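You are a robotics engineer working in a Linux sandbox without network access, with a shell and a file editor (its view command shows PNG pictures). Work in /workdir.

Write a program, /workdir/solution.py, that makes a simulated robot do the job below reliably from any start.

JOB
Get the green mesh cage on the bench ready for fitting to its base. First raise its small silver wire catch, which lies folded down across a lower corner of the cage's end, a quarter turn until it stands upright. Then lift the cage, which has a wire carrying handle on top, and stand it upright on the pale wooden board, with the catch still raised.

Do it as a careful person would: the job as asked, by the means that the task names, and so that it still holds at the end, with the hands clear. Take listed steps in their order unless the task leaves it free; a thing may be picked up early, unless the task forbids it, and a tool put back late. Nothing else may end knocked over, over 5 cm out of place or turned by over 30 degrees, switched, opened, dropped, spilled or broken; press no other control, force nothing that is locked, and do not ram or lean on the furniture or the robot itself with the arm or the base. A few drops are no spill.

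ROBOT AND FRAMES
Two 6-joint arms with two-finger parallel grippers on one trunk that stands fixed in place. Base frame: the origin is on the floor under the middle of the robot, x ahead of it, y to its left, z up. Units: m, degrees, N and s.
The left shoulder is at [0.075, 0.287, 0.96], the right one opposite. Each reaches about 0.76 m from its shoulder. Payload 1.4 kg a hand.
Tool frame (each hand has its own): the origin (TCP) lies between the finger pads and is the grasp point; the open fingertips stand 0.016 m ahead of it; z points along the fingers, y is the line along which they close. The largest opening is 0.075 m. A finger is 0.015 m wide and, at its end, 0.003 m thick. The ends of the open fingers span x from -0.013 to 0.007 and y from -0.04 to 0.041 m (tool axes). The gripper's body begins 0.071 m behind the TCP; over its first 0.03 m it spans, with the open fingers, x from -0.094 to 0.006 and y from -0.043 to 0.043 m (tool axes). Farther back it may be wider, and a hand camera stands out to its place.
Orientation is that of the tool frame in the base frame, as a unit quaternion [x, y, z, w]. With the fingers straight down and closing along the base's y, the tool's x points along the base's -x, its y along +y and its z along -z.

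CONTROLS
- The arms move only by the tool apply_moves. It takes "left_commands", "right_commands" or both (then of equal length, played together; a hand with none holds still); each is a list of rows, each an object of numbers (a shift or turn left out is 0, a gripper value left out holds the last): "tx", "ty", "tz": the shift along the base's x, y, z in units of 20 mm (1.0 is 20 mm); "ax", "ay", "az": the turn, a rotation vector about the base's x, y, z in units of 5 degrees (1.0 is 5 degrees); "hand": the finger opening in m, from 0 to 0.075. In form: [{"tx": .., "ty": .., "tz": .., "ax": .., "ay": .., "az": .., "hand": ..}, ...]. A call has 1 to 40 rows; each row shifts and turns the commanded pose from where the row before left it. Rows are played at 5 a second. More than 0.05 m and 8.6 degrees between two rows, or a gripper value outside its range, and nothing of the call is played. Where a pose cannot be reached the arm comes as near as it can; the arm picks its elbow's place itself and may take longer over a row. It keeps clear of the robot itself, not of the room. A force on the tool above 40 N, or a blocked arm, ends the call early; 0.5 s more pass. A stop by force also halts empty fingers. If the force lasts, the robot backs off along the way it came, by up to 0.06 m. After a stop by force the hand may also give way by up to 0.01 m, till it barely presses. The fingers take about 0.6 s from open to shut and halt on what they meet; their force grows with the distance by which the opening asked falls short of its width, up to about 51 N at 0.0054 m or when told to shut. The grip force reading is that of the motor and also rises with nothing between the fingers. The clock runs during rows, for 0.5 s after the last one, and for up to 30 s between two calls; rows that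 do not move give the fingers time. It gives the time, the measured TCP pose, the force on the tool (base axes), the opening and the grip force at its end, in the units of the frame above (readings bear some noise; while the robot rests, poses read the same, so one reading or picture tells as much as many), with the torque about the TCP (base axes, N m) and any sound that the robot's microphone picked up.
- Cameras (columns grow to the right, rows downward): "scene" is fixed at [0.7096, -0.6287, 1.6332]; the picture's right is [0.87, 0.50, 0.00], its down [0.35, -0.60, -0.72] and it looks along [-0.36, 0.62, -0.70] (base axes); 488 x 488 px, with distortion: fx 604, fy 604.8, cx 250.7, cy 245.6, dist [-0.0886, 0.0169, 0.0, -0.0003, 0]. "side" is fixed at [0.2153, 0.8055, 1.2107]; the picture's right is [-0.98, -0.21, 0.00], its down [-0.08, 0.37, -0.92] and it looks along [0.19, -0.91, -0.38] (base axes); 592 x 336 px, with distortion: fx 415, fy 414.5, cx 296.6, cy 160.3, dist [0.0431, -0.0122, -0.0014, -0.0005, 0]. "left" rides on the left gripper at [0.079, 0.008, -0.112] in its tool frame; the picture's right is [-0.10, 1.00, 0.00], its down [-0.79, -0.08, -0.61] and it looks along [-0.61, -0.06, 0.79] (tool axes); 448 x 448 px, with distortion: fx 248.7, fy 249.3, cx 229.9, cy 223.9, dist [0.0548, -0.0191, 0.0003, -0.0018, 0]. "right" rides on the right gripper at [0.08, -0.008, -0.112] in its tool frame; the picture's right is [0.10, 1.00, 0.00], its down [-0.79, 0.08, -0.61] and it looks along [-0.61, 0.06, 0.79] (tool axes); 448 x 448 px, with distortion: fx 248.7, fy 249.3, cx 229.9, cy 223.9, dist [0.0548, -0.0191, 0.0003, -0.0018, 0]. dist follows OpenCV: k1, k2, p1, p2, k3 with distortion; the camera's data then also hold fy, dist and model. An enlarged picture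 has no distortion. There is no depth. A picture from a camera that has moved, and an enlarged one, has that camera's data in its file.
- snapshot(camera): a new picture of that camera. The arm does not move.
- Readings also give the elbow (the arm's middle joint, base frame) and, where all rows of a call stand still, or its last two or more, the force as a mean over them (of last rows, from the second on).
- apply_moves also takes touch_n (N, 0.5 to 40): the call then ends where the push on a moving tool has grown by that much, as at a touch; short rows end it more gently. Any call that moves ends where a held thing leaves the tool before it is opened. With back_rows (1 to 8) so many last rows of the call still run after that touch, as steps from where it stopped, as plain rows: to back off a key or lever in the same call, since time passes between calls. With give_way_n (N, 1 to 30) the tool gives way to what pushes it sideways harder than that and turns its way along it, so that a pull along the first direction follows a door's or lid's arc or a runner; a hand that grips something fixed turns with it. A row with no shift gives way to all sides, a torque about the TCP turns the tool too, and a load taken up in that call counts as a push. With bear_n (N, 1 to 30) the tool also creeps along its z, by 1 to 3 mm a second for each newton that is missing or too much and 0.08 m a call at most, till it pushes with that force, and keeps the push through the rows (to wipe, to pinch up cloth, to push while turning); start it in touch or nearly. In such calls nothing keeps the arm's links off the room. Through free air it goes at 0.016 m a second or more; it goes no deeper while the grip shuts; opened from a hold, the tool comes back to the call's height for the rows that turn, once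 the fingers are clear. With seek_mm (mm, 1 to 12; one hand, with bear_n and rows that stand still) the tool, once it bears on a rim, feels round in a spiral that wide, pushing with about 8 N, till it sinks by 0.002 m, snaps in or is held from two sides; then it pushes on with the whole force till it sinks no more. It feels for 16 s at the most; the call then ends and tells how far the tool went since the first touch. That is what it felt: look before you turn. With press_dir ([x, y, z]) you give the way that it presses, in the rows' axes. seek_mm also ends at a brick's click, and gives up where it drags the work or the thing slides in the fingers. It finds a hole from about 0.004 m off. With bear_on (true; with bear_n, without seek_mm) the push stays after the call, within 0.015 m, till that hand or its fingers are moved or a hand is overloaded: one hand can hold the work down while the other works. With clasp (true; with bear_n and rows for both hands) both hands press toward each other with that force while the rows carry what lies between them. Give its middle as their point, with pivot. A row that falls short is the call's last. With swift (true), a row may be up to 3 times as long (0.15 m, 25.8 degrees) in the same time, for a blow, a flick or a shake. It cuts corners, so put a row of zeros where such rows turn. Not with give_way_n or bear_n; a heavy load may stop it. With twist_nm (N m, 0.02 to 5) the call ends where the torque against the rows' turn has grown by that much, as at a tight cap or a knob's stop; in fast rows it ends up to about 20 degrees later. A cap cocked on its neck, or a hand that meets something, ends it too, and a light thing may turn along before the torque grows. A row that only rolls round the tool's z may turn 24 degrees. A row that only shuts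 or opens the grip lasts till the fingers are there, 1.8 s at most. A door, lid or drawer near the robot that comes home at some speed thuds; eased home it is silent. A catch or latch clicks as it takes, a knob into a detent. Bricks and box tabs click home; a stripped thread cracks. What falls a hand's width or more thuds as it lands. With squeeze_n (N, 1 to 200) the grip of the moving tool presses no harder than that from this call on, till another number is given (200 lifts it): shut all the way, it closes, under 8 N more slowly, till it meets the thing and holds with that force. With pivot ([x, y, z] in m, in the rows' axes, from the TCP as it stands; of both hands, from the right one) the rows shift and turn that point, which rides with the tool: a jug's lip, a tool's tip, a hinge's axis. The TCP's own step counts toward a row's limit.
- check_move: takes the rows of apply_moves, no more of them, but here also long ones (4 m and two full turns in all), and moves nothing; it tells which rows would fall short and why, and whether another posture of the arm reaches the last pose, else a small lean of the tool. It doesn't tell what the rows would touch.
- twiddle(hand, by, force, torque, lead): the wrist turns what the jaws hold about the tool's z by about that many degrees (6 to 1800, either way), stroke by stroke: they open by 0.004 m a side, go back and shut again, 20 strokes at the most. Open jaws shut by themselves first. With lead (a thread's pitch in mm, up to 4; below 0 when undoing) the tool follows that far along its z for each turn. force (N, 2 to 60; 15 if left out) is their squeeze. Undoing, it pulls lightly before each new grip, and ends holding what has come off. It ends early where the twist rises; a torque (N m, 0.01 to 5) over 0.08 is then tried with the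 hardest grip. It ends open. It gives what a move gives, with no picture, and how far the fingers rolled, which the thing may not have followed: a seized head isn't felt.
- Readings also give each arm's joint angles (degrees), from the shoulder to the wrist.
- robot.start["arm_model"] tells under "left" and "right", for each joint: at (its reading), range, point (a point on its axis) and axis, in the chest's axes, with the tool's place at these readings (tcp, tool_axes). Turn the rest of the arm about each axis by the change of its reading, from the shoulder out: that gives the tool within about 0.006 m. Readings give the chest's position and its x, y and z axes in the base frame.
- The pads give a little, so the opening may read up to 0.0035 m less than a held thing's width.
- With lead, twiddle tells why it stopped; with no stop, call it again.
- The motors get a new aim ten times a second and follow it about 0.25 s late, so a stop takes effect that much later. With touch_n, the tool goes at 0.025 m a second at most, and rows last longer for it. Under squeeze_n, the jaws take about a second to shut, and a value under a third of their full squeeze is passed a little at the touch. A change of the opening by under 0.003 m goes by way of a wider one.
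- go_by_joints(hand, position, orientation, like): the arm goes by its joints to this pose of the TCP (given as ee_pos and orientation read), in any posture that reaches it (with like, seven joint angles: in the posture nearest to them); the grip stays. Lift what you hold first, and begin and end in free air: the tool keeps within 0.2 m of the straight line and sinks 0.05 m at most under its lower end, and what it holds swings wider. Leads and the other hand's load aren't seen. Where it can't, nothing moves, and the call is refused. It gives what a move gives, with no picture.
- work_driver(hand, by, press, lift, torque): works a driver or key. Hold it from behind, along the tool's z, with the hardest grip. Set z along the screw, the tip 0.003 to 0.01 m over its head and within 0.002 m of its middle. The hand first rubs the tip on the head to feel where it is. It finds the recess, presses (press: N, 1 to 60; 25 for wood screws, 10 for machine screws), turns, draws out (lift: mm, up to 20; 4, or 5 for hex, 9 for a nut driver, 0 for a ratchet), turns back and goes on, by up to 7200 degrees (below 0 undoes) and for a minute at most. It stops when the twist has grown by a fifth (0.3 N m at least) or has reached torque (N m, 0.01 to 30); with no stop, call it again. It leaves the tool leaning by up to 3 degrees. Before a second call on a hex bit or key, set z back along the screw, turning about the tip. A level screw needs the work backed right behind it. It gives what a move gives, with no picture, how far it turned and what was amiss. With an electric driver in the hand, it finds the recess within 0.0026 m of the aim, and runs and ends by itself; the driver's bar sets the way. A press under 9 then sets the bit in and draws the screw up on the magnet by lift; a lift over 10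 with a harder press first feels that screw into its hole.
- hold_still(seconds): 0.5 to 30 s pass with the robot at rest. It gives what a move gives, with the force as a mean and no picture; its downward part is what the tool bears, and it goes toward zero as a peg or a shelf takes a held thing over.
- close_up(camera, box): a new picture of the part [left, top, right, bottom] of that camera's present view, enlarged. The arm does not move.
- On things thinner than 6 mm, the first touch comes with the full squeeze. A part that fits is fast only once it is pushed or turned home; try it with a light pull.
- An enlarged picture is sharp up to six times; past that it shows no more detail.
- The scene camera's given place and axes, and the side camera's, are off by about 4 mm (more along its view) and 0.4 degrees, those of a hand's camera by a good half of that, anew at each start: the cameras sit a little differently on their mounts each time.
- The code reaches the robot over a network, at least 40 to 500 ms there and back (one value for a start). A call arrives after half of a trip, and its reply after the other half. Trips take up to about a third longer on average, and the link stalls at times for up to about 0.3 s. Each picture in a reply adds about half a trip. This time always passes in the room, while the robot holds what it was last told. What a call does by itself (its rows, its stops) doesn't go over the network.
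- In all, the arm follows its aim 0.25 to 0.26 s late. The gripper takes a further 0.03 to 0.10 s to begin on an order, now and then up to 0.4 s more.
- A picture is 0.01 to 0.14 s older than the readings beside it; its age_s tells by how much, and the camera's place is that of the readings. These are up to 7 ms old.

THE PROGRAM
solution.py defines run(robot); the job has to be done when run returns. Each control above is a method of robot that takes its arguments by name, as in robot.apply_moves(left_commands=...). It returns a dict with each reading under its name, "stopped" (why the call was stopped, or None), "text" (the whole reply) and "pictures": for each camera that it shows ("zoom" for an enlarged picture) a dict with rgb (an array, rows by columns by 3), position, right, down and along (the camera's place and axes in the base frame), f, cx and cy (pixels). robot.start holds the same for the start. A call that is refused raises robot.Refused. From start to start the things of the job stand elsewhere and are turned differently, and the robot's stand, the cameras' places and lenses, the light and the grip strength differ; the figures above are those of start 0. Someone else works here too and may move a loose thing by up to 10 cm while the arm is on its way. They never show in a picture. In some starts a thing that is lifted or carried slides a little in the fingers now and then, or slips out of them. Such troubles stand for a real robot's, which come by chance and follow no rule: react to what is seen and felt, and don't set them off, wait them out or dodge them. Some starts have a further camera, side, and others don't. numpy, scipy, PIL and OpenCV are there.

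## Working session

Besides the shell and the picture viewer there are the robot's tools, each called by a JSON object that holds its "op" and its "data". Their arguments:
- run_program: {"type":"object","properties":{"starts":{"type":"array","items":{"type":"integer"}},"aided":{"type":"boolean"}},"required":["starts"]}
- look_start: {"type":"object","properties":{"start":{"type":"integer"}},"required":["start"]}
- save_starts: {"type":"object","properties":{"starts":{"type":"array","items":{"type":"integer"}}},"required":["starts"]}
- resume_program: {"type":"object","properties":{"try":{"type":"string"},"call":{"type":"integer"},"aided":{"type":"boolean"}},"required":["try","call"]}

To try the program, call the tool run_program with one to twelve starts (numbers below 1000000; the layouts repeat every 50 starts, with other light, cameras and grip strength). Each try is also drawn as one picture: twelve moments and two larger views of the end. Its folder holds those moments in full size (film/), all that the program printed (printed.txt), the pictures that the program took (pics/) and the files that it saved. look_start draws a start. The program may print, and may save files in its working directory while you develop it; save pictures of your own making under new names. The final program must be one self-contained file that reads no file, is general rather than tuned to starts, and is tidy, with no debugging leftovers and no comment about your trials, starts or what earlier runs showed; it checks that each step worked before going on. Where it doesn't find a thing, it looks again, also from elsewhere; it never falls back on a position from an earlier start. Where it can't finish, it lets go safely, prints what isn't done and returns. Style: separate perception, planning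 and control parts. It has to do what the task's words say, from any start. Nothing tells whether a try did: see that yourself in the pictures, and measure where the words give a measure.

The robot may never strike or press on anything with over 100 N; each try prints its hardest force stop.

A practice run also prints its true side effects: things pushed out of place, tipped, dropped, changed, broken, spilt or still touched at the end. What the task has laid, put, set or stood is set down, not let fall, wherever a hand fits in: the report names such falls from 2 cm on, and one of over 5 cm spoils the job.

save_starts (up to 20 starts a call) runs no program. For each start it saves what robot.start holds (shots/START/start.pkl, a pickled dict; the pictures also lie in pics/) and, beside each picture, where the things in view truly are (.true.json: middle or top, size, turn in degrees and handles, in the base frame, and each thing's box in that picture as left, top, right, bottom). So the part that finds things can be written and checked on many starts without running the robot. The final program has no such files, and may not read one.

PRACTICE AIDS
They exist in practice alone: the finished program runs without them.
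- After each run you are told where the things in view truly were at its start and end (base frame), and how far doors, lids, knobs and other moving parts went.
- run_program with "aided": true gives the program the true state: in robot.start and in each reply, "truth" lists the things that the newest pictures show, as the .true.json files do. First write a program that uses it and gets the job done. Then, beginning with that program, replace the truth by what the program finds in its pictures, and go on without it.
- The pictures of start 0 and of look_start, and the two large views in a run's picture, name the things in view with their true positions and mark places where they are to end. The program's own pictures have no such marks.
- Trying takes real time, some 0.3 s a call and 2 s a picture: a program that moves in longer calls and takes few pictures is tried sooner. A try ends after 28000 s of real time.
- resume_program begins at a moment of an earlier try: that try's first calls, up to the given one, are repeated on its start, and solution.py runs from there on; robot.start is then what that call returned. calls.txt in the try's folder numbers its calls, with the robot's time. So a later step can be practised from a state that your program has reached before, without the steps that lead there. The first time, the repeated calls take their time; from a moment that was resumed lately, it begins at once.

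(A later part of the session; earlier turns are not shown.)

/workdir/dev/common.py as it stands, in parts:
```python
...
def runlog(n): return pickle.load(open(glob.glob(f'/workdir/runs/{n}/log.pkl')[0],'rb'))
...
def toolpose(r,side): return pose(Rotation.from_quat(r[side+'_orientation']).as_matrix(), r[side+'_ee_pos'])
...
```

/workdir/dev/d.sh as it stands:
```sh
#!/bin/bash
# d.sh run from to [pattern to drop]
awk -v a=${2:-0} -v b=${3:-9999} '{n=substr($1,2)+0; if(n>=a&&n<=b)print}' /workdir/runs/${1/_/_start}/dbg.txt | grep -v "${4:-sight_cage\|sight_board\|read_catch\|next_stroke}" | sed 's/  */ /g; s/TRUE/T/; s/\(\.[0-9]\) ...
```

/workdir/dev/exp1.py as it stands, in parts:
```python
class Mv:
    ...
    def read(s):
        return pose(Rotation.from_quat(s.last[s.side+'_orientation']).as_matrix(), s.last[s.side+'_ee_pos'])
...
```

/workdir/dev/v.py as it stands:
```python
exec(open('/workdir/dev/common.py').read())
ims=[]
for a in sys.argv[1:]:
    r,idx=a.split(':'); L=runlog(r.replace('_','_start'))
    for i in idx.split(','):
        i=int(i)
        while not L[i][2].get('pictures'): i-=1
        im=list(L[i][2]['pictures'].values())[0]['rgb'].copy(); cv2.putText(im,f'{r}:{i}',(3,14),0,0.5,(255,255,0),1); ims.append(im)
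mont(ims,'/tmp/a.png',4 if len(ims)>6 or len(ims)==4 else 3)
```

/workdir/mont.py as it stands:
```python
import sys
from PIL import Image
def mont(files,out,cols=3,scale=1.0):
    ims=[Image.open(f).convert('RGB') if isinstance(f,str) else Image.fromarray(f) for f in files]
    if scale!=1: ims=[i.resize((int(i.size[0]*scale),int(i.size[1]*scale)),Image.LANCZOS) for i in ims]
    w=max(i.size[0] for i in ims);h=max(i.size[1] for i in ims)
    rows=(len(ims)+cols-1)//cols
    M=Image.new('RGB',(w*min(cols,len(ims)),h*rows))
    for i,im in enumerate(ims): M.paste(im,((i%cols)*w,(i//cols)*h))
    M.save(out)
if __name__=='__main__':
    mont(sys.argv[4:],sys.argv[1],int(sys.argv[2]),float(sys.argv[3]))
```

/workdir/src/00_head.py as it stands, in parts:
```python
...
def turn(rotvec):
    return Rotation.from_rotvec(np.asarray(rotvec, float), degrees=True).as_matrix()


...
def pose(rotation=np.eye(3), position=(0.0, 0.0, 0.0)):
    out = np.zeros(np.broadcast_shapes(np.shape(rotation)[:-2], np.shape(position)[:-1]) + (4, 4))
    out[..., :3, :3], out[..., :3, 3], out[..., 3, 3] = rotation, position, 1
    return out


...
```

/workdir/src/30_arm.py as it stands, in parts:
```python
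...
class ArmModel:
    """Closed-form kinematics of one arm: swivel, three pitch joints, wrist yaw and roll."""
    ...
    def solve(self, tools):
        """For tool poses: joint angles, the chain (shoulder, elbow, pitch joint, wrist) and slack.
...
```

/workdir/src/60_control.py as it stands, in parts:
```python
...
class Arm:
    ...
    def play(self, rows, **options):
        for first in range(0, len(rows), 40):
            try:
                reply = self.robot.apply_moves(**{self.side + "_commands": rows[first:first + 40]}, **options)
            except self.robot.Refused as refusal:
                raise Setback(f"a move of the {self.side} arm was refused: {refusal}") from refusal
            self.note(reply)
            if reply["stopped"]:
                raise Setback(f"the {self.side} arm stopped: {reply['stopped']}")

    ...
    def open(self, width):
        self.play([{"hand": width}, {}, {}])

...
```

```bash
cd /workdir; dev/d.sh 014_14 50 100 "sight_\|read_c" | tail -9; echo; dev/d.sh 014_7 | grep -B9 -m1 "survey.*c\(5\|4\|-0\).*XXX\|RAISED" ; dev/d.sh 014_7 60 130 | grep -v tote | sed 's/ z0.8 / /; s/ o0.0[0-9]*//' | head -32; echo; dev/d.sh 014_11 45 180 | grep -v tote| sed 's/ z0.8 / /; s/ o0.0[0-9]*//' | head -50
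```

```text
#73 next_stroke ('left', 0, 40, 56)
#76 g NONE T [0.526, -0.081] z0.8 y-168.0 t0 c-0.0
#76 poise RAISED Setback("the left hand's camera does not see the cage where it should be") T [0.526, -0.081] z0.8 y-168.0 t0 c-0.0
#88 survey cage(528,-83,799.2 y-168.0 t0.0) board(539,154,815.0 y95.0 t0.0) angle 0.0 T [0.526, -0.081] z0.8 y-168.0 t0 c-0.0
#88 next_stroke ('left', 0, 40, 56)
#88 next_stroke ('left', 0, 40, 56)
#91 g l e0.37 d12 r5.7 tip[ 70. -169.6 138.7] o0.0198 sl48 T [0.526, -0.081] z0.8 y-168.0 t0 c-0.0
#91 poise left z[ 0. 0.77 -0.64] x[ 0. -0.64 -0.77]
#91 next_stroke None

#141 g l e0.43 d2 r0.3 tip[ 5.1 -81.2 165.4] o0.0238 sl49 T [0.446, -0.161] z0.8 y175.0 t0 c90.0
#143 g l e0.42 d1 r0.4 tip[ 3.9 -43.8 162. ] o0.0238 sl44 T [0.446, -0.161] z0.8 y175.0 t0 c90.0
#145 g l e0.42 d2 r0.1 tip[ 6. -5.1 148.3] o0.0238 sl38 T [0.446, -0.161] z0.8 y175.0 t0 c90.0
#147 g l e0.43 d1 r0.0 tip[ -0.9 2. 132.8] o0.0238 sl36 T [0.446, -0.161] z0.8 y175.0 t0 c90.0
#149 g l e0.42 d2 r0.2 tip[ -5.8 7.3 123.9] o0.0238 sl35 T [0.446, -0.161] z0.8 y175.0 t0 c90.0
#151 g l e0.44 d1 r0.2 tip[ -8.6 8. 125.6] o0.0238 sl35 T [0.446, -0.161] z0.8 y175.0 t0 c90.0
#153 g l e0.43 d1 r0.3 tip[ -7.8 5.8 119.3] o0.0238 sl36 T [0.446, -0.161] z0.8 y175.0 t0 c90.0
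#155 g l e0.44 d0 r0.1 tip[ -7. 3.3 119.3] o0.0238 sl37 T [0.446, -0.161] z0.8 y175.0 t0 c90.0
#157 g l e0.43 d0 r0.1 tip[ -5.1 1.3 119.4] o0.0238 sl37 T [0.446, -0.161] z0.8 y175.0 t0 c90.0
#159 carry RAISED Setback('the left hand does not get to its grip') T [0.446, -0.161] z0.8 y175.0 t0 c90.0
#62 survey cage(494,-127,798.6 y-177.2 t0.2) board(527,120,815.0 y97.2 t0.0) angle 0.0 T [0.488, -0.121] y-177.0 t0 c-0.0
#66 g l e0.42 d8 r4.7 tip[ 61.5 -175.9 117.2] sl45 T [0.488, -0.121] y-177.0 t0 c-0.0
#66 poise left z[ 0. 0.77 -0.64] x[ 0. -0.64 -0.77]
#68 g l e0.39 d4 r0.3 tip[ 47.6 -161.3 77. ] sl45 T [0.488, -0.121] y-177.0 t0 c-0.0
#70 g l e0.38 d4 r0.2 tip[ 39.8 -150.1 32.5] sl46 T [0.488, -0.121] y-177.0 t0 c-0.0
#72 g l e0.34 d1 r0.1 tip[ 40.6 -141.1 26.6] sl47 T [0.488, -0.121] y-177.0 t0 c-0.0
#74 g l e0.34 d1 r0.2 tip[ 42.2 -139.1 26.2] sl47 T [0.488, -0.121] y-177.0 t0 c-0.0
#76 g l e0.37 d1 r0.1 tip[ 43.8 -139.4 25.7] sl47 T [0.488, -0.121] y-177.0 t0 c-0.0
#78 g l e0.37 d1 r0.1 tip[ 45.5 -140.6 25.3] sl47 T [0.488, -0.121] y-177.0 t0 c-0.0
#80 g l e0.37 d1 r0.1 tip[ 43.4 -139.4 29.1] sl47 T [0.488, -0.121] y-177.0 t0 c-0.0
#82 g l e0.36 d1 r0.4 tip[ 41. -135.6 32. ] sl47 T [0.488, -0.121] y-177.0 t0 c-0.0
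#84 g l e0.37 d0 r0.2 tip[ 41.1 -134.2 32.6] sl47 T [0.488, -0.121] y-177.0 t0 c-0.0
#86 g l e0.39 d0 r0.1 tip[ 40.6 -132.8 33.6] sl47 T [0.488, -0.121] y-177.0 t0 c-0.0
#88 g l e0.38 d0 r0.2 tip[ 40.5 -132.5 33.3] sl47 T [0.488, -0.121] y-177.0 t0 c-0.0
#90 g l e0.40 d0 r0.3 tip[ 41. -132.6 30.3] sl47 T [0.488, -0.121] y-177.0 t0 c-0.0
#92 g l e0.38 d1 r0.1 tip[ 41.5 -132.5 30.3] sl47 T [0.489, -0.121] y-177.0 t0 c0.0
#92 feel_catch 0.0
#94 g l e0.34 d12 r1.1 tip[ 51. -133.4 51.7] sl28 T [0.494, -0.128] y-178.0 t0 c50.9
#94 feel_catch 52.6
#99 g l e0.45 d37 r9.2 tip[ 10.9 -191.3 167.8] sl11 T [0.447, -0.157] y175.0 t0 c47.9
#99 poise left z[ 0.33 0.84 -0.43] x[ 0.51 -0.54 -0.67]
#102 g l e0.45 d6 r0.6 tip[ 53.1 -159.1 128.9] sl19 T [0.447, -0.157] y175.0 t0 c47.9
#102 poise left z[ 0.26 0.77 -0.59] x[ 0.3 -0.64 -0.7 ]
#104 g l e0.44 d2 r0.2 tip[ 48.6 -154.3 101.3] sl29 T [0.447, -0.157] y175.0 t0 c47.9
#106 g l e0.39 d4 r0.2 tip[ 47.6 -151.7 51.3] sl35 T [0.447, -0.157] y175.0 t0 c47.9
#108 g l e0.40 d2 r0.2 tip[ 52.5 -141.1 47.2] sl35 T [0.447, -0.157] y175.0 t0 c47.9
#110 g l e0.39 d0 r0.1 tip[ 53.5 -139.7 47.2] sl35 T [0.447, -0.157] y175.0 t0 c47.9
#112 g l e0.40 d1 r0.2 tip[ 54.2 -139.1 46.9] sl35 T [0.447, -0.157] y175.0 t0 c47.9
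#114 g l e0.42 d1 r0.2 tip[ 54.4 -139.2 51.3] sl35 T [0.447, -0.157] y175.0 t0 c47.9
#116 g l e0.43 d1 r0.2 tip[ 51.3 -135.6 56.5] sl35 T [0.447, -0.157] y175.0 t0 c47.9
#118 g l e0.43 d1 r0.1 tip[ 51.4 -133.3 56.5] sl35 T [0.447, -0.157] y175.0 t0 c47.9
#120 g l e0.41 d1 r0.2 tip[ 52.8 -132.1 52.2] sl34 T [0.447, -0.157] y175.0 t0 c47.9

#47 watch_board (428,315,815.0 y17.3 t0.0)
#49 g r e0.54 d0 r0.0 tip[ 0. -0.2 121.1] sl23 T [0.462, 0.021] z0.813 y-55.0 t1 c-0.0
#52 g r e0.54 d0 r0.1 tip[ 0. -0.2 121.2] sl26 T [0.46, 0.019] y-55.0 t0 c-0.0
#55 g r e0.55 d0 r0.2 tip[ -0. -0.2 121.2] sl27 T [0.46, 0.019] y-55.0 t0 c-0.0
#58 carry (462,21,800.0 y-55.5 t0.0) T [0.46, 0.019] y-55.0 t0 c-0.0
#69 survey cage(462,21,799.8 y-55.3 t0.1) board(429,320,815.0 y17.2 t0.0) angle 0.0 T [0.46, 0.019] y-55.0 t0 c-0.0
#72 g r e0.42 d5 r2.1 tip[ 69.3 -170.1 116.4] sl34 T [0.46, 0.019] y-55.0 t0 c-0.0
#72 poise right z[ 0. 0.77 -0.64] x[ 0. -0.64 -0.77]
#74 g r e0.36 d2 r0.3 tip[ 55.9 -158.7 77. ] sl27 T [0.46, 0.019] y-55.0 t0 c-0.0
#76 g r e0.23 d2 r0.7 tip[ 42.8 -149.2 28.2] sl23 T [0.46, 0.019] y-55.0 t0 c-0.0
#78 g r e0.25 d12 r0.3 tip[ 42.4 -142.4 15.6] sl25 T [0.46, 0.019] y-55.0 t0 c-0.0
#80 g r e0.26 d13 r0.7 tip[ 40.8 -142.6 37.4] sl27 T [0.46, 0.019] y-55.0 t0 c-0.0
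#82 g r e0.26 d1 r0.4 tip[ 40.8 -134.2 37.6] sl27 T [0.46, 0.019] y-55.0 t0 c-0.0
#84 g r e0.23 d0 r0.3 tip[ 42.4 -138.9 31.1] sl25 T [0.46, 0.019] y-55.0 t0 c-0.0
#86 g r e0.22 d13 r1.4 tip[ 42.1 -138.3 11.1] sl26 T [0.46, 0.019] y-55.0 t0 c-0.0
#88 g r e0.26 d13 r1.1 tip[ 43.7 -133.9 39.7] sl28 T [0.46, 0.019] y-55.0 t0 c-0.0
#90 g r e0.25 d1 r0.4 tip[ 41.8 -128.7 38.8] sl28 T [0.46, 0.019] y-55.0 t0 c-0.0
#92 g r e0.23 d1 r0.5 tip[ 41.9 -132.8 33.1] sl27 T [0.461, 0.02] y-55.0 t0 c-0.0
#94 g r e0.23 d13 r0.9 tip[ 40.5 -134. 14.7] sl27 T [0.461, 0.02] y-55.0 t0 c-0.0
#108 survey cage(462,22,799.7 y-55.2 t0.1) board(429,320,815.0 y17.2 t0.0) angle 0.0 T [0.461, 0.02] y-55.0 t0 c-0.0
#111 g r e0.41 d5 r2.1 tip[ 69.5 -170.2 114.4] sl34 T [0.461, 0.02] y-55.0 t0 c-0.0
#111 poise right z[ 0. 0.77 -0.64] x[ 0. -0.64 -0.77]
#113 g r e0.35 d2 r0.4 tip[ 57.5 -157.2 75.6] sl27 T [0.461, 0.02] y-55.0 t0 c-0.0
#115 g r e0.25 d14 r0.8 tip[ 41.4 -149.4 15.5] sl23 T [0.461, 0.02] y-55.0 t0 c-0.0
#117 g r e0.24 d13 r0.6 tip[ 41.2 -157.4 35.5] sl24 T [0.461, 0.02] y-55.0 t0 c-0.0
#119 g NONE T [0.461, 0.02] y-55.0 t0 c-0.0
#133 survey cage(462,22,799.7 y-55.2 t0.1) board(429,320,815.0 y17.2 t0.0) angle 0.0 T [0.461, 0.02] y-55.0 t0 c-0.0
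#136 g r e0.41 d5 r2.1 tip[ 70.4 -173.4 113.9] sl33 T [0.461, 0.02] y-55.0 t0 c-0.0
#136 poise right z[ 0. 0.77 -0.64] x[ 0. -0.64 -0.77]
#138 g r e0.36 d2 r0.6 tip[ 54.7 -159. 75.8] sl27 T [0.461, 0.02] y-55.0 t0 c-0.0
#140 g r e0.23 d2 r2.0 tip[ 42.6 -149.4 29.3] sl23 T [0.461, 0.02] y-55.0 t0 c-0.0
#142 g r e0.24 d2 r1.5 tip[ 41.6 -143.1 29.4] sl27 T [0.461, 0.02] y-55.0 t0 c-0.0
#144 g NONE T [0.461, 0.02] y-55.0 t0 c-0.0
#158 survey cage(462,22,799.7 y-55.2 t0.1) board(429,321,815.0 y17.2 t0.0) angle 0.0 T [0.461, 0.02] y-55.0 t0 c-0.0
#161 g r e0.41 d5 r2.1 tip[ 71.4 -172.2 115.3] sl34 T [0.461, 0.02] y-55.0 t0 c-0.0
#161 poise right z[ 0. 0.77 -0.64] x[ 0. -0.64 -0.77]
#163 g r e0.35 d3 r0.4 tip[ 56.8 -159.2 76.7] sl28 T [0.461, 0.02] y-55.0 t0 c-0.0
#165 g r e0.23 d2 r0.7 tip[ 42. -149.5 28.5] sl24 T [0.461, 0.02] y-55.0 t0 c-0.0
#167 g NONE T [0.461, 0.02] y-55.0 t0 c-0.0
```

```bash
cd /workdir && cat > dev/t_servo.py <<'E'
exec(open('/workdir/dev/common.py').read())
L=runlog(sys.argv[1].replace('_','_start')); side=sys.argv[2]; a,b=int(sys.argv[3]),int(sys.argv[4])
M=ArmModel(L[0][2],side); cmd=toolpose(L[0][2],side); last=None
np.set_printoptions(precision=2,formatter={'float':lambda x:'%5.2f'%x})
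for i,(n,k,r) in enumerate(L):
    if n=='apply_moves' and side+'_commands' in k:
        for row in k[side+'_commands']:
            g=lambda ks:np.array([row.get(x,0) for x in ks])
            cmd=pose(turn(5*g(('ax','ay','az')))@cmd[:3,:3],cmd[:3,3]+.02*g(('tx','ty','tz')))
        t=toolpose(r,side); q=M.solve(t)[0]; qc=M.solve(cmd)[0]
        if a<=i<=b: print(i,'dcmd',qc-last[1],'dq',q-last[0],'e',qc-q)
        last=(q,qc)
E
python dev/t_servo.py 014_7 left 66 90; python dev/t_servo.py 014_7 left 143 157; python dev/v.py 014_11:74,76,84,119
```

```text
67 dcmd [ 0.98  5.94  2.34 -10.19  0.65 -0.15] dq [ 1.01  5.83  2.14 -10.15 -0.06 -0.12] e [ 0.21  0.59  0.40 -0.45  0.15 -0.21]
69 dcmd [ 1.14  6.50  2.13 -10.55  1.57  0.31] dq [ 1.34  6.08  2.42 -10.58  1.32  0.34] e [ 0.00  1.01  0.11 -0.42  0.40 -0.24]
71 dcmd [ 1.51  0.63 -0.13 -1.86  1.03  2.02] dq [ 1.31  1.02 -0.10 -2.07  1.01  1.44] e [ 0.20  0.61  0.09 -0.22  0.41  0.35]
73 dcmd [ 0.26 -0.52  0.03  0.29  0.06  0.50] dq [ 0.30 -0.01 -0.07  0.14  0.23  0.28] e [ 0.16  0.10  0.19 -0.07  0.24  0.57]
75 dcmd [-0.07 -0.53 -0.11  0.63 -0.09 -0.03] dq [-0.02 -0.13  0.17  0.21  0.01  0.51] e [ 0.11 -0.31 -0.08  0.35  0.14  0.03]
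77 dcmd [-0.13 -0.50 -0.17  0.37 -0.20 -0.58] dq [-0.05  0.03 -0.28  0.97 -0.14 -0.56] e [ 0.03 -0.84  0.03 -0.26  0.09  0.01]
79 dcmd [-0.12 -0.45 -0.04 -0.54 -0.18 -0.07] dq [-0.05 -0.42 -0.04 -0.35  0.17  0.13] e [-0.04 -0.86  0.02 -0.44 -0.26 -0.18]
81 dcmd [ 0.54  0.47 -0.72 -0.51  0.10  0.54] dq [ 0.39  0.00 -0.27 -0.83 -0.10  0.23] e [ 0.12 -0.39 -0.43 -0.12 -0.07  0.13]
83 dcmd [ 0.23  0.43 -0.14 -0.34 -0.04  0.66] dq [ 0.19  0.02 -0.12 -0.14  0.06  0.54] e [ 0.16  0.03 -0.45 -0.32 -0.16  0.26]
85 dcmd [ 0.08  0.44 -0.11 -0.11 -0.07  0.30] dq [ 0.10  0.03 -0.12 -0.18  0.05  0.29] e [ 0.14  0.44 -0.43 -0.25 -0.28  0.27]
87 dcmd [ 0.01  0.44 -0.01  0.11  0.02 -0.05] dq [ 0.01  0.21 -0.22  0.22 -0.09 -0.13] e [ 0.13  0.68 -0.22 -0.36 -0.17  0.35]
89 dcmd [-0.04  0.35  0.14  0.01 -0.05 -0.13] dq [-0.02  0.33  0.10 -0.26  0.00  0.27] e [ 0.12  0.69 -0.18 -0.09 -0.23 -0.05]
144 dcmd [ 3.94  5.81 -5.28 -1.94  3.44  1.73] dq [ 3.89  5.49 -4.67 -2.40  3.39  1.69] e [ 0.24  0.88 -0.44 -0.78  0.41  0.27]
146 dcmd [-0.25  3.32 -1.90 -1.31 -0.30 -0.00] dq [-0.06  3.14 -1.75 -1.11 -0.03 -0.04] e [ 0.05  1.07 -0.59 -0.98  0.14  0.31]
148 dcmd [-0.39  1.71 -0.72 -1.10 -0.41 -0.09] dq [-0.22  2.01 -1.29 -0.82 -0.20  0.07] e [-0.12  0.78 -0.03 -1.26 -0.07  0.14]
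150 dcmd [-0.35 -0.48  0.92 -0.44 -0.29 -0.05] dq [-0.21 -0.07  0.46 -1.33 -0.13  0.05] e [-0.25  0.37  0.43 -0.36 -0.22  0.04]
152 dcmd [-0.14 -0.49  0.79  0.49 -0.03 -0.05] dq [-0.20 -0.03  1.18 -0.70 -0.38 -0.10] e [-0.20 -0.09  0.04  0.83  0.12  0.09]
154 dcmd [-0.00 -0.75  0.19  0.74  0.09 -0.13] dq [-0.06 -0.37  0.39  0.24  0.14  0.05] e [-0.15 -0.47 -0.17  1.33  0.07 -0.09]
156 dcmd [ 0.11 -0.34 -0.36  0.64  0.09 -0.13] dq [-0.03 -0.18 -0.35  1.29 -0.11 -0.01] e [-0.00 -0.63 -0.18  0.68  0.27 -0.20]
```

View /tmp/a.png

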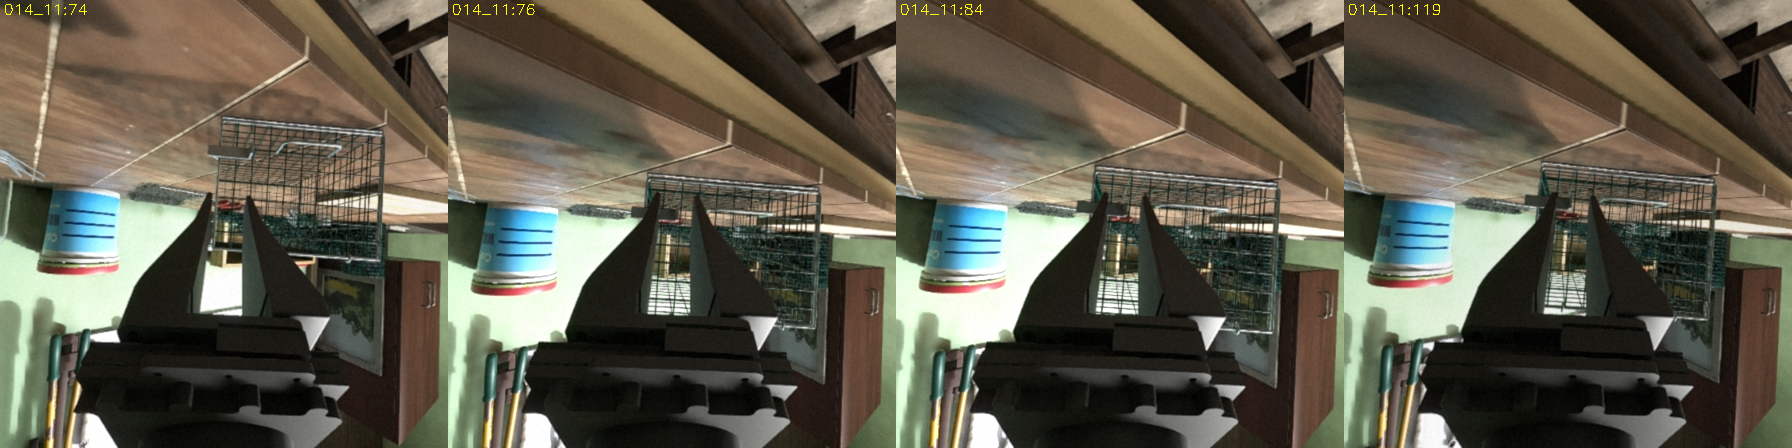

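```bash
cd /workdir && wc -l src/*.py && cat src/00_head.py src/10_things.py src/20_perception.py
```

```text
   91 src/00_head.py
  108 src/10_things.py
  330 src/20_perception.py
   85 src/22_board.py
   25 src/24_fingers.py
   80 src/26_camera.py
   81 src/30_arm.py
   80 src/35_room.py
  130 src/40_strokes.py
  119 src/45_carry.py
   82 src/60_control.py
  370 src/70_job.py
 1581 total
"""Raise the catch of the mesh cage, then stand the cage on the wooden board."""
import collections
import dataclasses
import functools
import itertools

import cv2
import numpy as np
from scipy import ndimage
from scipy.spatial import ConvexHull
from scipy.spatial.transform import Rotation

# ======================================================================================
# Geometry: poses are 4 x 4 matrices; lengths in metres, angles in degrees
# ======================================================================================

X, Y, Z = np.eye(3)


def unit(v):
    v = np.asarray(v, float)
    return v / (np.linalg.norm(v, axis=-1, keepdims=True) + 1e-12)


def turn(rotvec):
    return Rotation.from_rotvec(np.asarray(rotvec, float), degrees=True).as_matrix()


def rotvec_of(matrix):
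    return Rotation.from_matrix(matrix).as_rotvec(degrees=True)


def pose(rotation=np.eye(3), position=(0.0, 0.0, 0.0)):
    out = np.zeros(np.broadcast_shapes(np.shape(rotation)[:-2], np.shape(position)[:-1]) + (4, 4))
    out[..., :3, :3], out[..., :3, 3], out[..., 3, 3] = rotation, position, 1
    return out


def level_pose(x, y, z, yaw):
    return pose(turn(Z * yaw), (x, y, z))


def inverse(p):
    return pose(p[:3, :3].T, -p[:3, :3].T @ p[:3, 3])


def apply(p, points):
    return np.asarray(points) @ p[:3, :3].T + p[:3, 3]


def shifted(p, by):
    return pose(position=by) @ p


def yaw_of(p):
    return np.degrees(np.arctan2(p[1, 0] - p[0, 1], p[0, 0] + p[1, 1]))


def tilt_of(p):
    return np.degrees(np.arccos(np.clip(p[2, 2], -1, 1)))


def at_height(p, height):
    return level_pose(*p[:2, 3], height, yaw_of(p))


def wrap(angle, period=360.0):
    return (angle + period / 2) % period - period / 2


def gap(a, b):
    """The shift and the turn that lead from pose a to pose b."""
    return b[:3, 3] - a[:3, 3], rotvec_of(b[:3, :3] @ a[:3, :3].T)


def distance(a, b):
    shift, rotvec = gap(a, b)
    return np.linalg.norm(shift), np.linalg.norm(rotvec)


def blend(a, b, share):
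    shift, rotvec = gap(a, b)
    return pose(turn(rotvec * share) @ a[:3, :3], a[:3, 3] + shift * share)


def between(a, b, step, step_turn):
    """Evenly spaced poses after a, up to and with b."""
    length, angle = distance(a, b)
    count = max(1, int(np.ceil(max(length / step, angle / step_turn))))
    return [blend(a, b, (i + 1) / count) for i in range(count)]


# ======================================================================================
# The things. Cage frame: origin in the middle of its floor, y from the flap to the back, z up.
# Board frame: origin in the middle of its top, y along its length.
# ======================================================================================

BENCH_Z = 0.8
WORK_AREA = ((0.15, 0.85), (-0.55, 0.60))
BOARD_HALF = np.array([0.07, 0.12])
BOARD_THICKNESS = 0.015
BOARD_TOP = BENCH_Z + BOARD_THICKNESS
BOARD_BLOCK = ((*-BOARD_HALF, -BOARD_THICKNESS), (*BOARD_HALF, 0.0))
BOARD_CORNERS = np.array(list(itertools.product(*zip(*BOARD_BLOCK))))

PITCH = 0.0127
CAGE_HALF = np.array([5 * PITCH, 9 * PITCH])
CAGE_FLOOR, CAGE_ROOF = 0.0006, 0.1022
FLAP_Y = -0.1173
HANDLE = np.array([0.0, 0.0, 0.1346])
CATCH_PIVOT = np.array([0.069, -0.1218, 0.030])
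CATCH_LENGTH = 0.027
CATCH_STRIP = ((-0.028, -0.0008, -0.004), (0.004, 0.0008, 0.004))
CATCH_TAB = ((-0.028, -0.0132, -0.004), (-0.026, -0.0008, 0.004))

# A finger at several depths z of the tool frame: (z, x of its sloping back, thickness).
FINGER_SECTIONS = ((0.016, -0.005, 0.002), (0.008, -0.012, 0.0035), (0.0, -0.019, 0.005),
                   (-0.009, -0.027, 0.0065), (-0.022, -0.041, 0.012), (-0.035, -0.055, 0.018),
                   (-0.044, -0.075, 0.022), (-0.052, -0.094, 0.025))


class Wires:
    """Points along straight wires, each with its wire's direction and the way to its neighbour."""

    def __init__(self, segments, spacing):
        rows = []
        for a, b, neighbour in np.array(segments, float):
            count = max(1, round(np.linalg.norm(b - a) / spacing))
            rows += [(a + (i + 0.5) / count * (b - a), unit(b - a), neighbour) for i in range(count)]
        self.points, self.directions, self.neighbours = np.array(rows).transpose(1, 0, 2)


def mesh_segments(axis):
    """The green wires that run along one axis of the cage."""
    (w, l), low, high = CAGE_HALF, CAGE_FLOOR, CAGE_ROOF
    xs, ys, zs = np.linspace(-w, w, 11), np.linspace(-l, l, 19)[1:], np.linspace(low, high, 9)[1:-1]
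    walls, ends, lids = (-w, w), (FLAP_Y, l), (low, high)
    if axis == 0:
        return ([((-w, y, z), (w, y, z), PITCH * Y) for y in ys for z in lids]
                + [((-w, y, z), (w, y, z), PITCH * Z) for y in ends for z in zs])
    if axis == 1:
        return ([((x, -l, z), (x, l, z), PITCH * X) for x in xs for z in lids]
                + [((x, -l, z), (x, l, z), PITCH * Z) for x in walls for z in zs])
    return ([((x, y, low), (x, y, high), PITCH * Y) for x in walls for y in ys]
            + [((x, y, low), (x, y, high), PITCH * X) for x in xs[1:-1] for y in ends])


def chain(*corners):
    return [(a, b, np.zeros(3)) for a, b in zip(corners[:-1], corners[1:])]


def block_edges(block, eye):
    """The edges of a block, given by two opposite corners, that can be seen from the eye."""
    block = np.array(block)
    facing = np.array([eye < block[0], eye > block[1]])
    segments = []
    for axis, i, j in itertools.product(range(3), (0, 1), (0, 1)):
        u, v = (axis + 1) % 3, (axis + 2) % 3
        if facing[i, u] or facing[j, v]:
            ends = block.copy()
            ends[:, u], ends[:, v] = block[i, u], block[j, v]
            segments += chain(*ends)
    return segments


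def silver_segments():
    """The flap's frame, its pull and the carrying handle."""
    w, y, roof, top = CAGE_HALF[0], FLAP_Y, CAGE_ROOF, HANDLE[2]
    return (chain((-w, y, 0.005), (w, y, 0.005), (w, y, roof), (-w, y, roof), (-w, y, 0.005))
            + chain((-0.02, y, 0.0254), (-0.02, -0.139, 0.0254), (0.02, -0.139, 0.0254), (0.02, y, 0.0254))
            + chain((0, -0.04, roof), (0, -0.04, 0.127), (0, -0.032, top),
                    (0, 0.032, top), (0, 0.04, 0.127), (0, 0.04, roof)))


def gripper_parts(opening):
    """The corners of the gripper's convex parts, in the tool frame."""
    wide = 0.025 + opening / 2
    parts = [list(itertools.product((-0.094, 0.0065), (-wide, wide), (-0.052, -0.07))),
             list(itertools.product((-0.094, -0.004), (-0.049, 0.049), (-0.062, -0.085))),
             list(itertools.product((-0.075, -0.012), (-0.04, 0.04), (-0.085, -0.16)))]
    for way, pair in itertools.product((-1, 1), zip(FINGER_SECTIONS, FINGER_SECTIONS[1:])):
        parts.append([(x, way * (opening / 2 + y), z) for z, back, thick in pair
                      for x in (back, 0.0065) for y in (0, thick)])
    return parts


def finger_outline(opening):
    """The edges of the two fingers' ends as a hand camera sees them, in the tool frame."""
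    profile = ((0.0065, 0.0063, -0.009), (0.0065, 0.0045, 0.0), (0.0065, 0.002, 0.016),
               (0.0065, 0.0, 0.016), (-0.005, 0.0, 0.016), (-0.023, 0.0, -0.0045))
    return Wires(sum((chain(*[(x, way * (opening / 2 + 0.0004 + y), z) for x, y, z in profile])
                      for way in (-1, 1)), []), 0.001)


MESH_BY_AXIS = [Wires(mesh_segments(axis), 1.7 * PITCH) for axis in range(3)]
MESH = Wires(sum((mesh_segments(axis) for axis in range(3)), []), PITCH / 2)
SPARSE_MESH = Wires(sum((mesh_segments(axis) for axis in range(3)), []), PITCH)
SILVER = Wires(silver_segments(), 0.004)


# ======================================================================================
# Perception
# ======================================================================================

BINS = 16
SEEN, CLEARLY_SEEN = 0.22, 0.36


def direction_bins(along):
    return np.rint(np.arctan2(along[:, 1], along[:, 0]) * BINS / np.pi).astype(int) % BINS


def highest_peaks(scores, apart, count):
    peaks = np.argwhere(scores == ndimage.maximum_filter(scores, apart))
    return peaks[np.argsort(-scores[tuple(peaks.T)])[:count]]


def ridge_maps(image, across, along):
    """For each of BINS line directions, how much each pixel looks like a bright line (-1 to 1)."""
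    reach = int(np.ceil(2.5 * along))
    u, v = np.meshgrid(*2 * [np.arange(-reach, reach + 1.0)])
    maps = []
    for angle in np.arange(BINS) * np.pi / BINS:
        a = (u * np.cos(angle) + v * np.sin(angle)) / along
        b = (v * np.cos(angle) - u * np.sin(angle)) / across
        bell = np.exp(-0.5 * (a * a + b * b))
        kernel = (1 - b * b) * bell
        kernel = (kernel - bell * kernel.sum() / bell.sum()) / bell.sum()
        maps.append(cv2.filter2D(image, -1, kernel.astype(np.float32)))
    maps = np.array(maps)
    level = np.sqrt(cv2.GaussianBlur((maps * maps).mean(0), (0, 0), 3 * along))
    return maps / (np.abs(maps) + level + 0.015)


def edge_maps(image, blur, faint):
    """For each of BINS line directions, how much each pixel looks like a step in colour (0 to 1)."""
    smooth = cv2.GaussianBlur(image, (0, 0), blur)
    du, dv = (cv2.Sobel(smooth, -1, *order) / 8 for order in ((1, 0), (0, 1)))
    uu, uv, vv = ((a * b).sum(-1) for a, b in ((du, du), (du, dv), (dv, dv)))
    level = np.sqrt(cv2.GaussianBlur(uu + vv, (0, 0), 3 * blur)) + faint
    angles = np.arange(BINS, dtype=np.float32) * np.float32(np.pi / BINS)
    across = np.sqrt([np.maximum(uu * s * s - 2 * uv * s * c + vv * c * c, 0)
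                      for s, c in zip(np.sin(angles), np.cos(angles))])
    return np.maximum(across - np.roll(across, BINS // 2, 0), 0) / (1.5 * level)


class View:
    """One picture with its camera."""

    def __init__(self, picture):
        self.rgb = np.asarray(picture["rgb"])
        self.height, self.width = self.rgb.shape[:2]
        axes = np.column_stack([picture[key] for key in ("right", "down", "along")])
        self.camera = pose(Rotation.from_matrix(axes).as_matrix(), picture["position"])
        self.focal = np.array([picture["f"], picture.get("fy", picture["f"])], float)
        self.centre = np.array([picture["cx"], picture["cy"]], float)
        self.distortion = np.array(picture.get("dist", np.zeros(5)), float)
        self.log = np.log(self.rgb.astype(np.float32) + 12)
        self.clear = np.pad(np.ones((self.height - 4, self.width - 4), np.uint8), 2)

    def hide(self, points):
        """Leave out the part of the picture that a convex body with these corners covers."""
        hull = cv2.convexHull(np.rint(self.project(points)).astype(np.int32))
        cv2.fillConvexPoly(self.clear, hull, 0)
        cv2.polylines(self.clear, [hull], True, 0, 4)

    def green(self):
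        return ridge_maps(self.log[..., 1] - 2 * self.log[..., 0], 1.0, 2.5) * self.clear

    def silver(self):
        return ridge_maps(1.5 * self.log[..., 2] - 0.5 * self.log[..., 0], 1.8, 3.5) * self.clear

    def edges(self):
        return edge_maps(self.log, 0.8, 0.04) * self.clear

    def plain(self):
        """The picture without its thin lines."""
        return cv2.medianBlur(self.log, 5)

    def broad_edges(self):
        return edge_maps(self.plain, 1.2, 0.08) * self.clear

    def pixels(self, local):
        """The pixels of points given in the camera's frame."""
        depth = np.maximum(local[..., 2], 0.01)
        x, y = np.clip(local[..., 0] / depth, -1.5, 1.5), np.clip(local[..., 1] / depth, -1.5, 1.5)
        if self.distortion.any():
            k1, k2, p1, p2, k3 = self.distortion
            r2 = np.minimum(x * x + y * y, 2.0)
            radial = 1 + r2 * (k1 + r2 * (k2 + r2 * k3))
            x, y = (x * radial + 2 * p1 * x * y + p2 * (r2 + 2 * x * x),
                    y * radial + 2 * p2 * x * y + p1 * (r2 + 2 * y * y))
        return np.stack([x, y], -1) * self.focal + self.centre

    def project(self, points):
        return self.pixels(apply(inverse(self.camera), points))

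    def rays(self, pixels):
        """Unit rays through the pixels, in base axes."""
        matrix = np.array([[self.focal[0], 0, self.centre[0]], [0, self.focal[1], self.centre[1]], Z])
        flat = cv2.undistortPoints(np.asarray(pixels, float).reshape(-1, 1, 2), matrix, self.distortion)
        return unit(np.column_stack([flat[:, 0], np.ones(len(flat))])) @ self.camera[:3, :3].T

    def inside(self, pixels):
        index = np.clip(np.rint(pixels), 0, [self.width - 1, self.height - 1]).astype(int)
        return self.clear[index[..., 1], index[..., 0]] > 0

    def trace(self, wires, thing):
        """The wires' points in the camera's frame, their pixels, normals, direction bins and weights.

        Wires that are seen end-on, or crowded against their neighbours, count for less."""
        relative = inverse(self.camera) @ thing
        local = apply(relative, wires.points)
        pixels = self.pixels(local)
        along, across = ((self.pixels(local + 0.01 * way @ relative[:3, :3].T) - pixels) / 0.01
                         for way in (PITCH * wires.directions, wires.neighbours))
        normals = unit(np.column_stack([-along[:, 1], along[:, 0]]))
        room = np.where(wires.neighbours.any(1), np.abs((across * normals).sum(1)), np.inf)
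        weights = np.minimum(np.linalg.norm(along, axis=1), 25) * np.clip((room - 1.5) / 5, 0.01, 1)
        return local, pixels, normals, direction_bins(along), weights * (local[:, 2] > 0.02) + 1e-9

    def sample(self, maps, bins, pixels):
        """Interpolated map values; pixels has the shape (rows, len(bins), 2)."""
        u = np.clip(pixels[..., 0], 0, self.width - 1)
        v = np.clip(pixels[..., 1], 0, self.height - 1) + bins * self.height
        return cv2.remap(maps.reshape(-1, self.width), u.astype(np.float32), v.astype(np.float32),
                         cv2.INTER_LINEAR)

    def match(self, maps, wires, thing, shifts=np.zeros((1, 3))):
        """The mean line response along the wires for each shift of the thing in its own axes."""
        local, pixels, _, bins, weights = self.trace(wires, thing)
        weights = weights / max(weights[self.inside(pixels)].sum(), 0.25 * weights.sum())
        moves = (shifts @ (self.camera[:3, :3].T @ thing[:3, :3]).T).astype(np.float32)
        local = local.astype(np.float32)
        return np.concatenate([
            self.sample(maps, bins, self.pixels(local + moves[i:i + 64, None])) @ weights
            for i in range(0, len(moves), 64)])

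    def pixel_jacobian(self, local, pixels, normals, about):
        """Pixel motion along the normals per unit turn about a point and per unit shift."""
        slope = np.column_stack([((self.pixels(local + 1e-5 * axis) - pixels) * normals).sum(1)
                                 for axis in np.eye(3)]) / 1e-5
        return np.column_stack([np.cross(local - about, slope), slope])

    def nudged(self, thing, step, about):
        """The thing after a small turn (radians) about a point and a shift, in camera axes."""
        rotation = Rotation.from_rotvec(step[:3]).as_matrix()
        move = pose(rotation, about - rotation @ about + step[3:])
        return self.camera @ move @ inverse(self.camera) @ thing


def cage_score(view, cage):
    """How much of the picture's lines the cage explains in all, less a charge for each wire."""
    score = 0
    for maps, wires, share in ((view.green, SPARSE_MESH, 1), (view.silver, SILVER, 0.4)):
        _, pixels, _, bins, weights = view.trace(wires, cage)
        score += share * (view.sample(maps, bins, pixels[None])[0] - 0.08 * view.inside(pixels)) @ weights
    return score


def cage_merit(view, cage, guess, doubt, turn_doubt):
    """The score, lessened for straying from the guess."""
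    shift, angle = distance(guess, cage)
    return max(cage_score(view, cage), 0) * np.exp(-0.07 * (shift / doubt + angle / turn_doubt))


def polish_cage(view, cage, rounds, wires=MESH):
    """Climb to the pose at which the model's wires lie on the picture's lines."""
    for _ in range(rounds):
        traced = view.trace(wires, cage)
        seen = view.inside(traced[1])
        if seen.sum() < 100:
            break
        local, pixels, normals, bins, weights = (column[seen] for column in traced)
        before, on, after = view.sample(view.green, bins,
                                        pixels + np.array([-0.7, 0, 0.7])[:, None, None] * normals)
        about = local.mean(0)
        jacobian = view.pixel_jacobian(local, pixels, normals, about)
        sharpness = max(np.average(2 * on - before - after, weights=weights) / 0.49, 0.06)
        weighted = jacobian.T * weights
        step = np.linalg.lstsq(weighted @ jacobian, weighted @ (after - before) / 1.4)[0] / sharpness
        size = np.sqrt(np.average((jacobian @ step) ** 2, weights=weights))
        cage = view.nudged(cage, step * min(1.0, 0.7 / max(size, 1e-9)), about)
        if size < 0.01:
            break
    return cage


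def settle_cells(view, cage, reach=3):
    """The mesh repeats itself: try shifts by whole cells and keep the best."""
    cells = np.arange(-reach, reach + 1)
    shifts = PITCH * np.array([s for s in itertools.product(cells, cells, cells)
                               if np.count_nonzero(s) < 2 or np.abs(s).max() < 2])
    for _ in range(4):
        shift = max(shifts, key=lambda by: cage_score(view, cage @ pose(position=by)))
        if not shift.any():
            break
        cage = polish_cage(view, cage @ pose(position=shift), 8, SPARSE_MESH)
    return cage


def cage_corners(cage, margin=0.0):
    (w, l), top = CAGE_HALF + margin, CAGE_ROOF + margin
    return apply(cage, list(itertools.product((-w, w), (-l, l), (-margin, top))))


def line_up(view, pixels, axes, ticks):
    """How sharply the lines along axes[0] stack up when that axis is turned about the other two."""
    rays = view.rays(pixels)
    along = view.project(view.camera[:3, 3] + rays + 1e-3 * axes[0]) - view.project(view.camera[:3, 3] + rays)
    response = view.green[direction_bins(along), pixels[:, 1], pixels[:, 0]]
    keep = np.nonzero((response > 0.4) & (np.abs(rays @ axes[0]) < 0.95))[0]
    if len(keep) < 50:
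        return np.zeros((len(ticks), len(ticks)))
    keep = np.random.default_rng(0).permutation(keep)[:3000]
    a, b, c = (rays[keep] @ axes.T).T.astype(np.float32)
    middle = np.arctan2(c.mean(), b.mean())
    count = int(2 * np.pi * view.focal[0])
    cos, sin = np.cos(ticks).astype(np.float32), np.sin(ticks).astype(np.float32)
    sharpness = []
    for i in range(len(ticks)):
        a1, c1 = a * cos[i] - c * sin[i], c * cos[i] + a * sin[i]
        around = np.arctan2(c1, b * cos[:, None] - a1 * sin[:, None])
        cell = ((around - middle + np.pi) % (2 * np.pi) * view.focal[0]).astype(int) % count
        cell -= cell.min()
        width = cell.max() + 1
        stack = np.bincount((cell + width * np.arange(len(ticks))[:, None]).ravel(),
                            minlength=width * len(ticks)).reshape(-1, width).astype(np.float32)
        fine, coarse = (cv2.GaussianBlur(stack, (15, 1), sigma) for sigma in (0.7, 2.5))
        sharpness.append(((fine - coarse) ** 2 / (coarse + 2)).sum(1))
    return np.array(sharpness)


def align_axes(view, cage, doubt, count):
    """Turns of the cage about its near side at which its axes agree best with the seen wires."""
    region = np.zeros((view.height, view.width), np.uint8)
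    outline = view.project(cage_corners(cage, 0.01)).astype(np.int32)
    cv2.fillConvexPoly(region, cv2.convexHull(outline), 1)
    pixels = np.argwhere(region & (view.green.max(0) > 0.4))[:, ::-1]
    if len(pixels) < 200:
        return []
    ticks = np.arange(-doubt, doubt + 0.1, 0.33)
    x, y, z = (line_up(view, pixels, np.roll(cage[:3, :3].T, -axis, 0), np.radians(ticks))
               for axis in range(3))
    total = ndimage.gaussian_filter(x[None] + y.T[:, None] + z[:, :, None], 0.7)
    rotations = turn(ticks[highest_peaks(total, 3, count)] @ cage[:3, :3].T)
    middle = cage_corners(cage).mean(0)
    pivot = middle + 0.08 * unit(view.camera[:3, 3] - middle)
    return list(pose(rotations, pivot - rotations @ pivot) @ cage)


def shift_candidates(view, cage, doubt, count):
    """The best places of the cage within doubt of the given one, its turn being known."""
    step = np.clip(1.3 * np.linalg.norm(cage[:3, 3] - view.camera[:3, 3]) / view.focal[0], 8e-4, 2e-3)
    ticks = np.arange(-doubt, doubt + step / 2, step)
    total = 0
    for axis, wires in enumerate(MESH_BY_AXIS):
        grid = np.meshgrid(*[[0.0] if i == axis else ticks for i in range(3)], indexing="ij")
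        scores = view.match(view.green, wires, cage, np.stack(grid, -1).reshape(-1, 3))
        total = total + len(wires.points) * scores.reshape(grid[0].shape)
    return [cage @ pose(position=ticks[peak]) for peak in highest_peaks(total, 5, count)]


def best_cage(view, candidates):
    polished = [polish_cage(view, cage, 10, SPARSE_MESH) for cage in candidates]
    polished.sort(key=lambda cage: -cage_score(view, cage))
    settled = [settle_cells(view, cage) for cage in polished[:2]]
    return polish_cage(view, max(settled, key=lambda cage: cage_score(view, cage)), 12)


def cage_evidence(view, cage):
    """The mean response of the green wires that are in sight."""
    return view.match(view.green, SPARSE_MESH, cage)[0]


def track_cage(view, guess):
    """The cage's pose in this view, given a guess that is off by about half a cell at most."""
    polished = [polish_cage(view, cage, 10, SPARSE_MESH) for cage in shift_candidates(view, guess, 0.009, 6)]
    return polish_cage(view, max(polished, key=lambda cage: cage_merit(view, cage, guess, 0.009, 2)), 12)


def fit_cage(view, guess, doubt, turn_doubt):
    """The cage's pose in this view, given a guess that may be off by doubt and turn_doubt."""
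    aligned = align_axes(view, guess, turn_doubt, 5)
    fits = [track_cage(view, guess)]
    for starts in (aligned[:1] + [guess], aligned[1:]):
        if starts and all(cage_evidence(view, fit) < CLEARLY_SEEN for fit in fits[1:]):
            fits.append(best_cage(view, sum((shift_candidates(view, start, doubt, 7) for start in starts), [])))
            fits.append(best_cage(view, shift_candidates(view, fits[-1], 0.02, 7)))
    return max(fits, key=lambda fit: cage_merit(view, fit, guess, 2 * doubt, 2 * turn_doubt))


def plan_view(view, image, height, cell):
    """The image as seen from above on the level plane at that height, over the work area."""
    xs, ys = (np.arange(low, high, cell) for low, high in WORK_AREA)
    x, y = np.meshgrid(xs, ys)
    pixels = view.project(np.dstack([x, y, np.full_like(x, height)])).astype(np.float32)
    return cv2.remap(image, pixels[..., 0], pixels[..., 1], cv2.INTER_LINEAR), xs, ys


def spot_cage(view, floor, count=6):
    """Likely level poses of a cage standing anywhere at that height, by the grid of its roof."""
    cell = 0.002
    lines = np.maximum(view.green, 0).max(0)
    lines -= cv2.GaussianBlur(lines, (0, 0), 5)
    planes = [plan_view(view, lines, floor + z, cell) for z in (CAGE_ROOF, CAGE_FLOOR)]
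    _, xs, ys = planes[0]
    u, v = np.meshgrid(*2 * [np.arange(-66, 67) * cell])
    yaws = np.arange(0, 180, 1.5)
    best, best_yaw = np.full(planes[0][0].shape, -np.inf), np.zeros(planes[0][0].shape)
    both = planes[0][0] + 0.5 * planes[1][0]
    for yaw in yaws:
        c, s = np.cos(np.radians(yaw)), np.sin(np.radians(yaw))
        a, b = u * c + v * s, v * c - u * s
        grid = np.cos(2 * np.pi * a / PITCH) + np.cos(2 * np.pi * b / PITCH)
        grid *= (np.abs(a) < CAGE_HALF[0] + PITCH / 2) & (np.abs(b) < CAGE_HALF[1] + PITCH / 2)
        score = cv2.filter2D(both, -1, grid.astype(np.float32), borderType=cv2.BORDER_CONSTANT)
        best_yaw[score > best] = yaw
        best = np.maximum(best, score)
    cages = [level_pose(xs[column], ys[row], floor, best_yaw[row, column] + quarter)
             for row, column in highest_peaks(best, 5, 150) for quarter in (0, 90)]
    return sorted(cages, key=lambda cage: -view.match(view.green, SPARSE_MESH, cage)[0])[:count]
```

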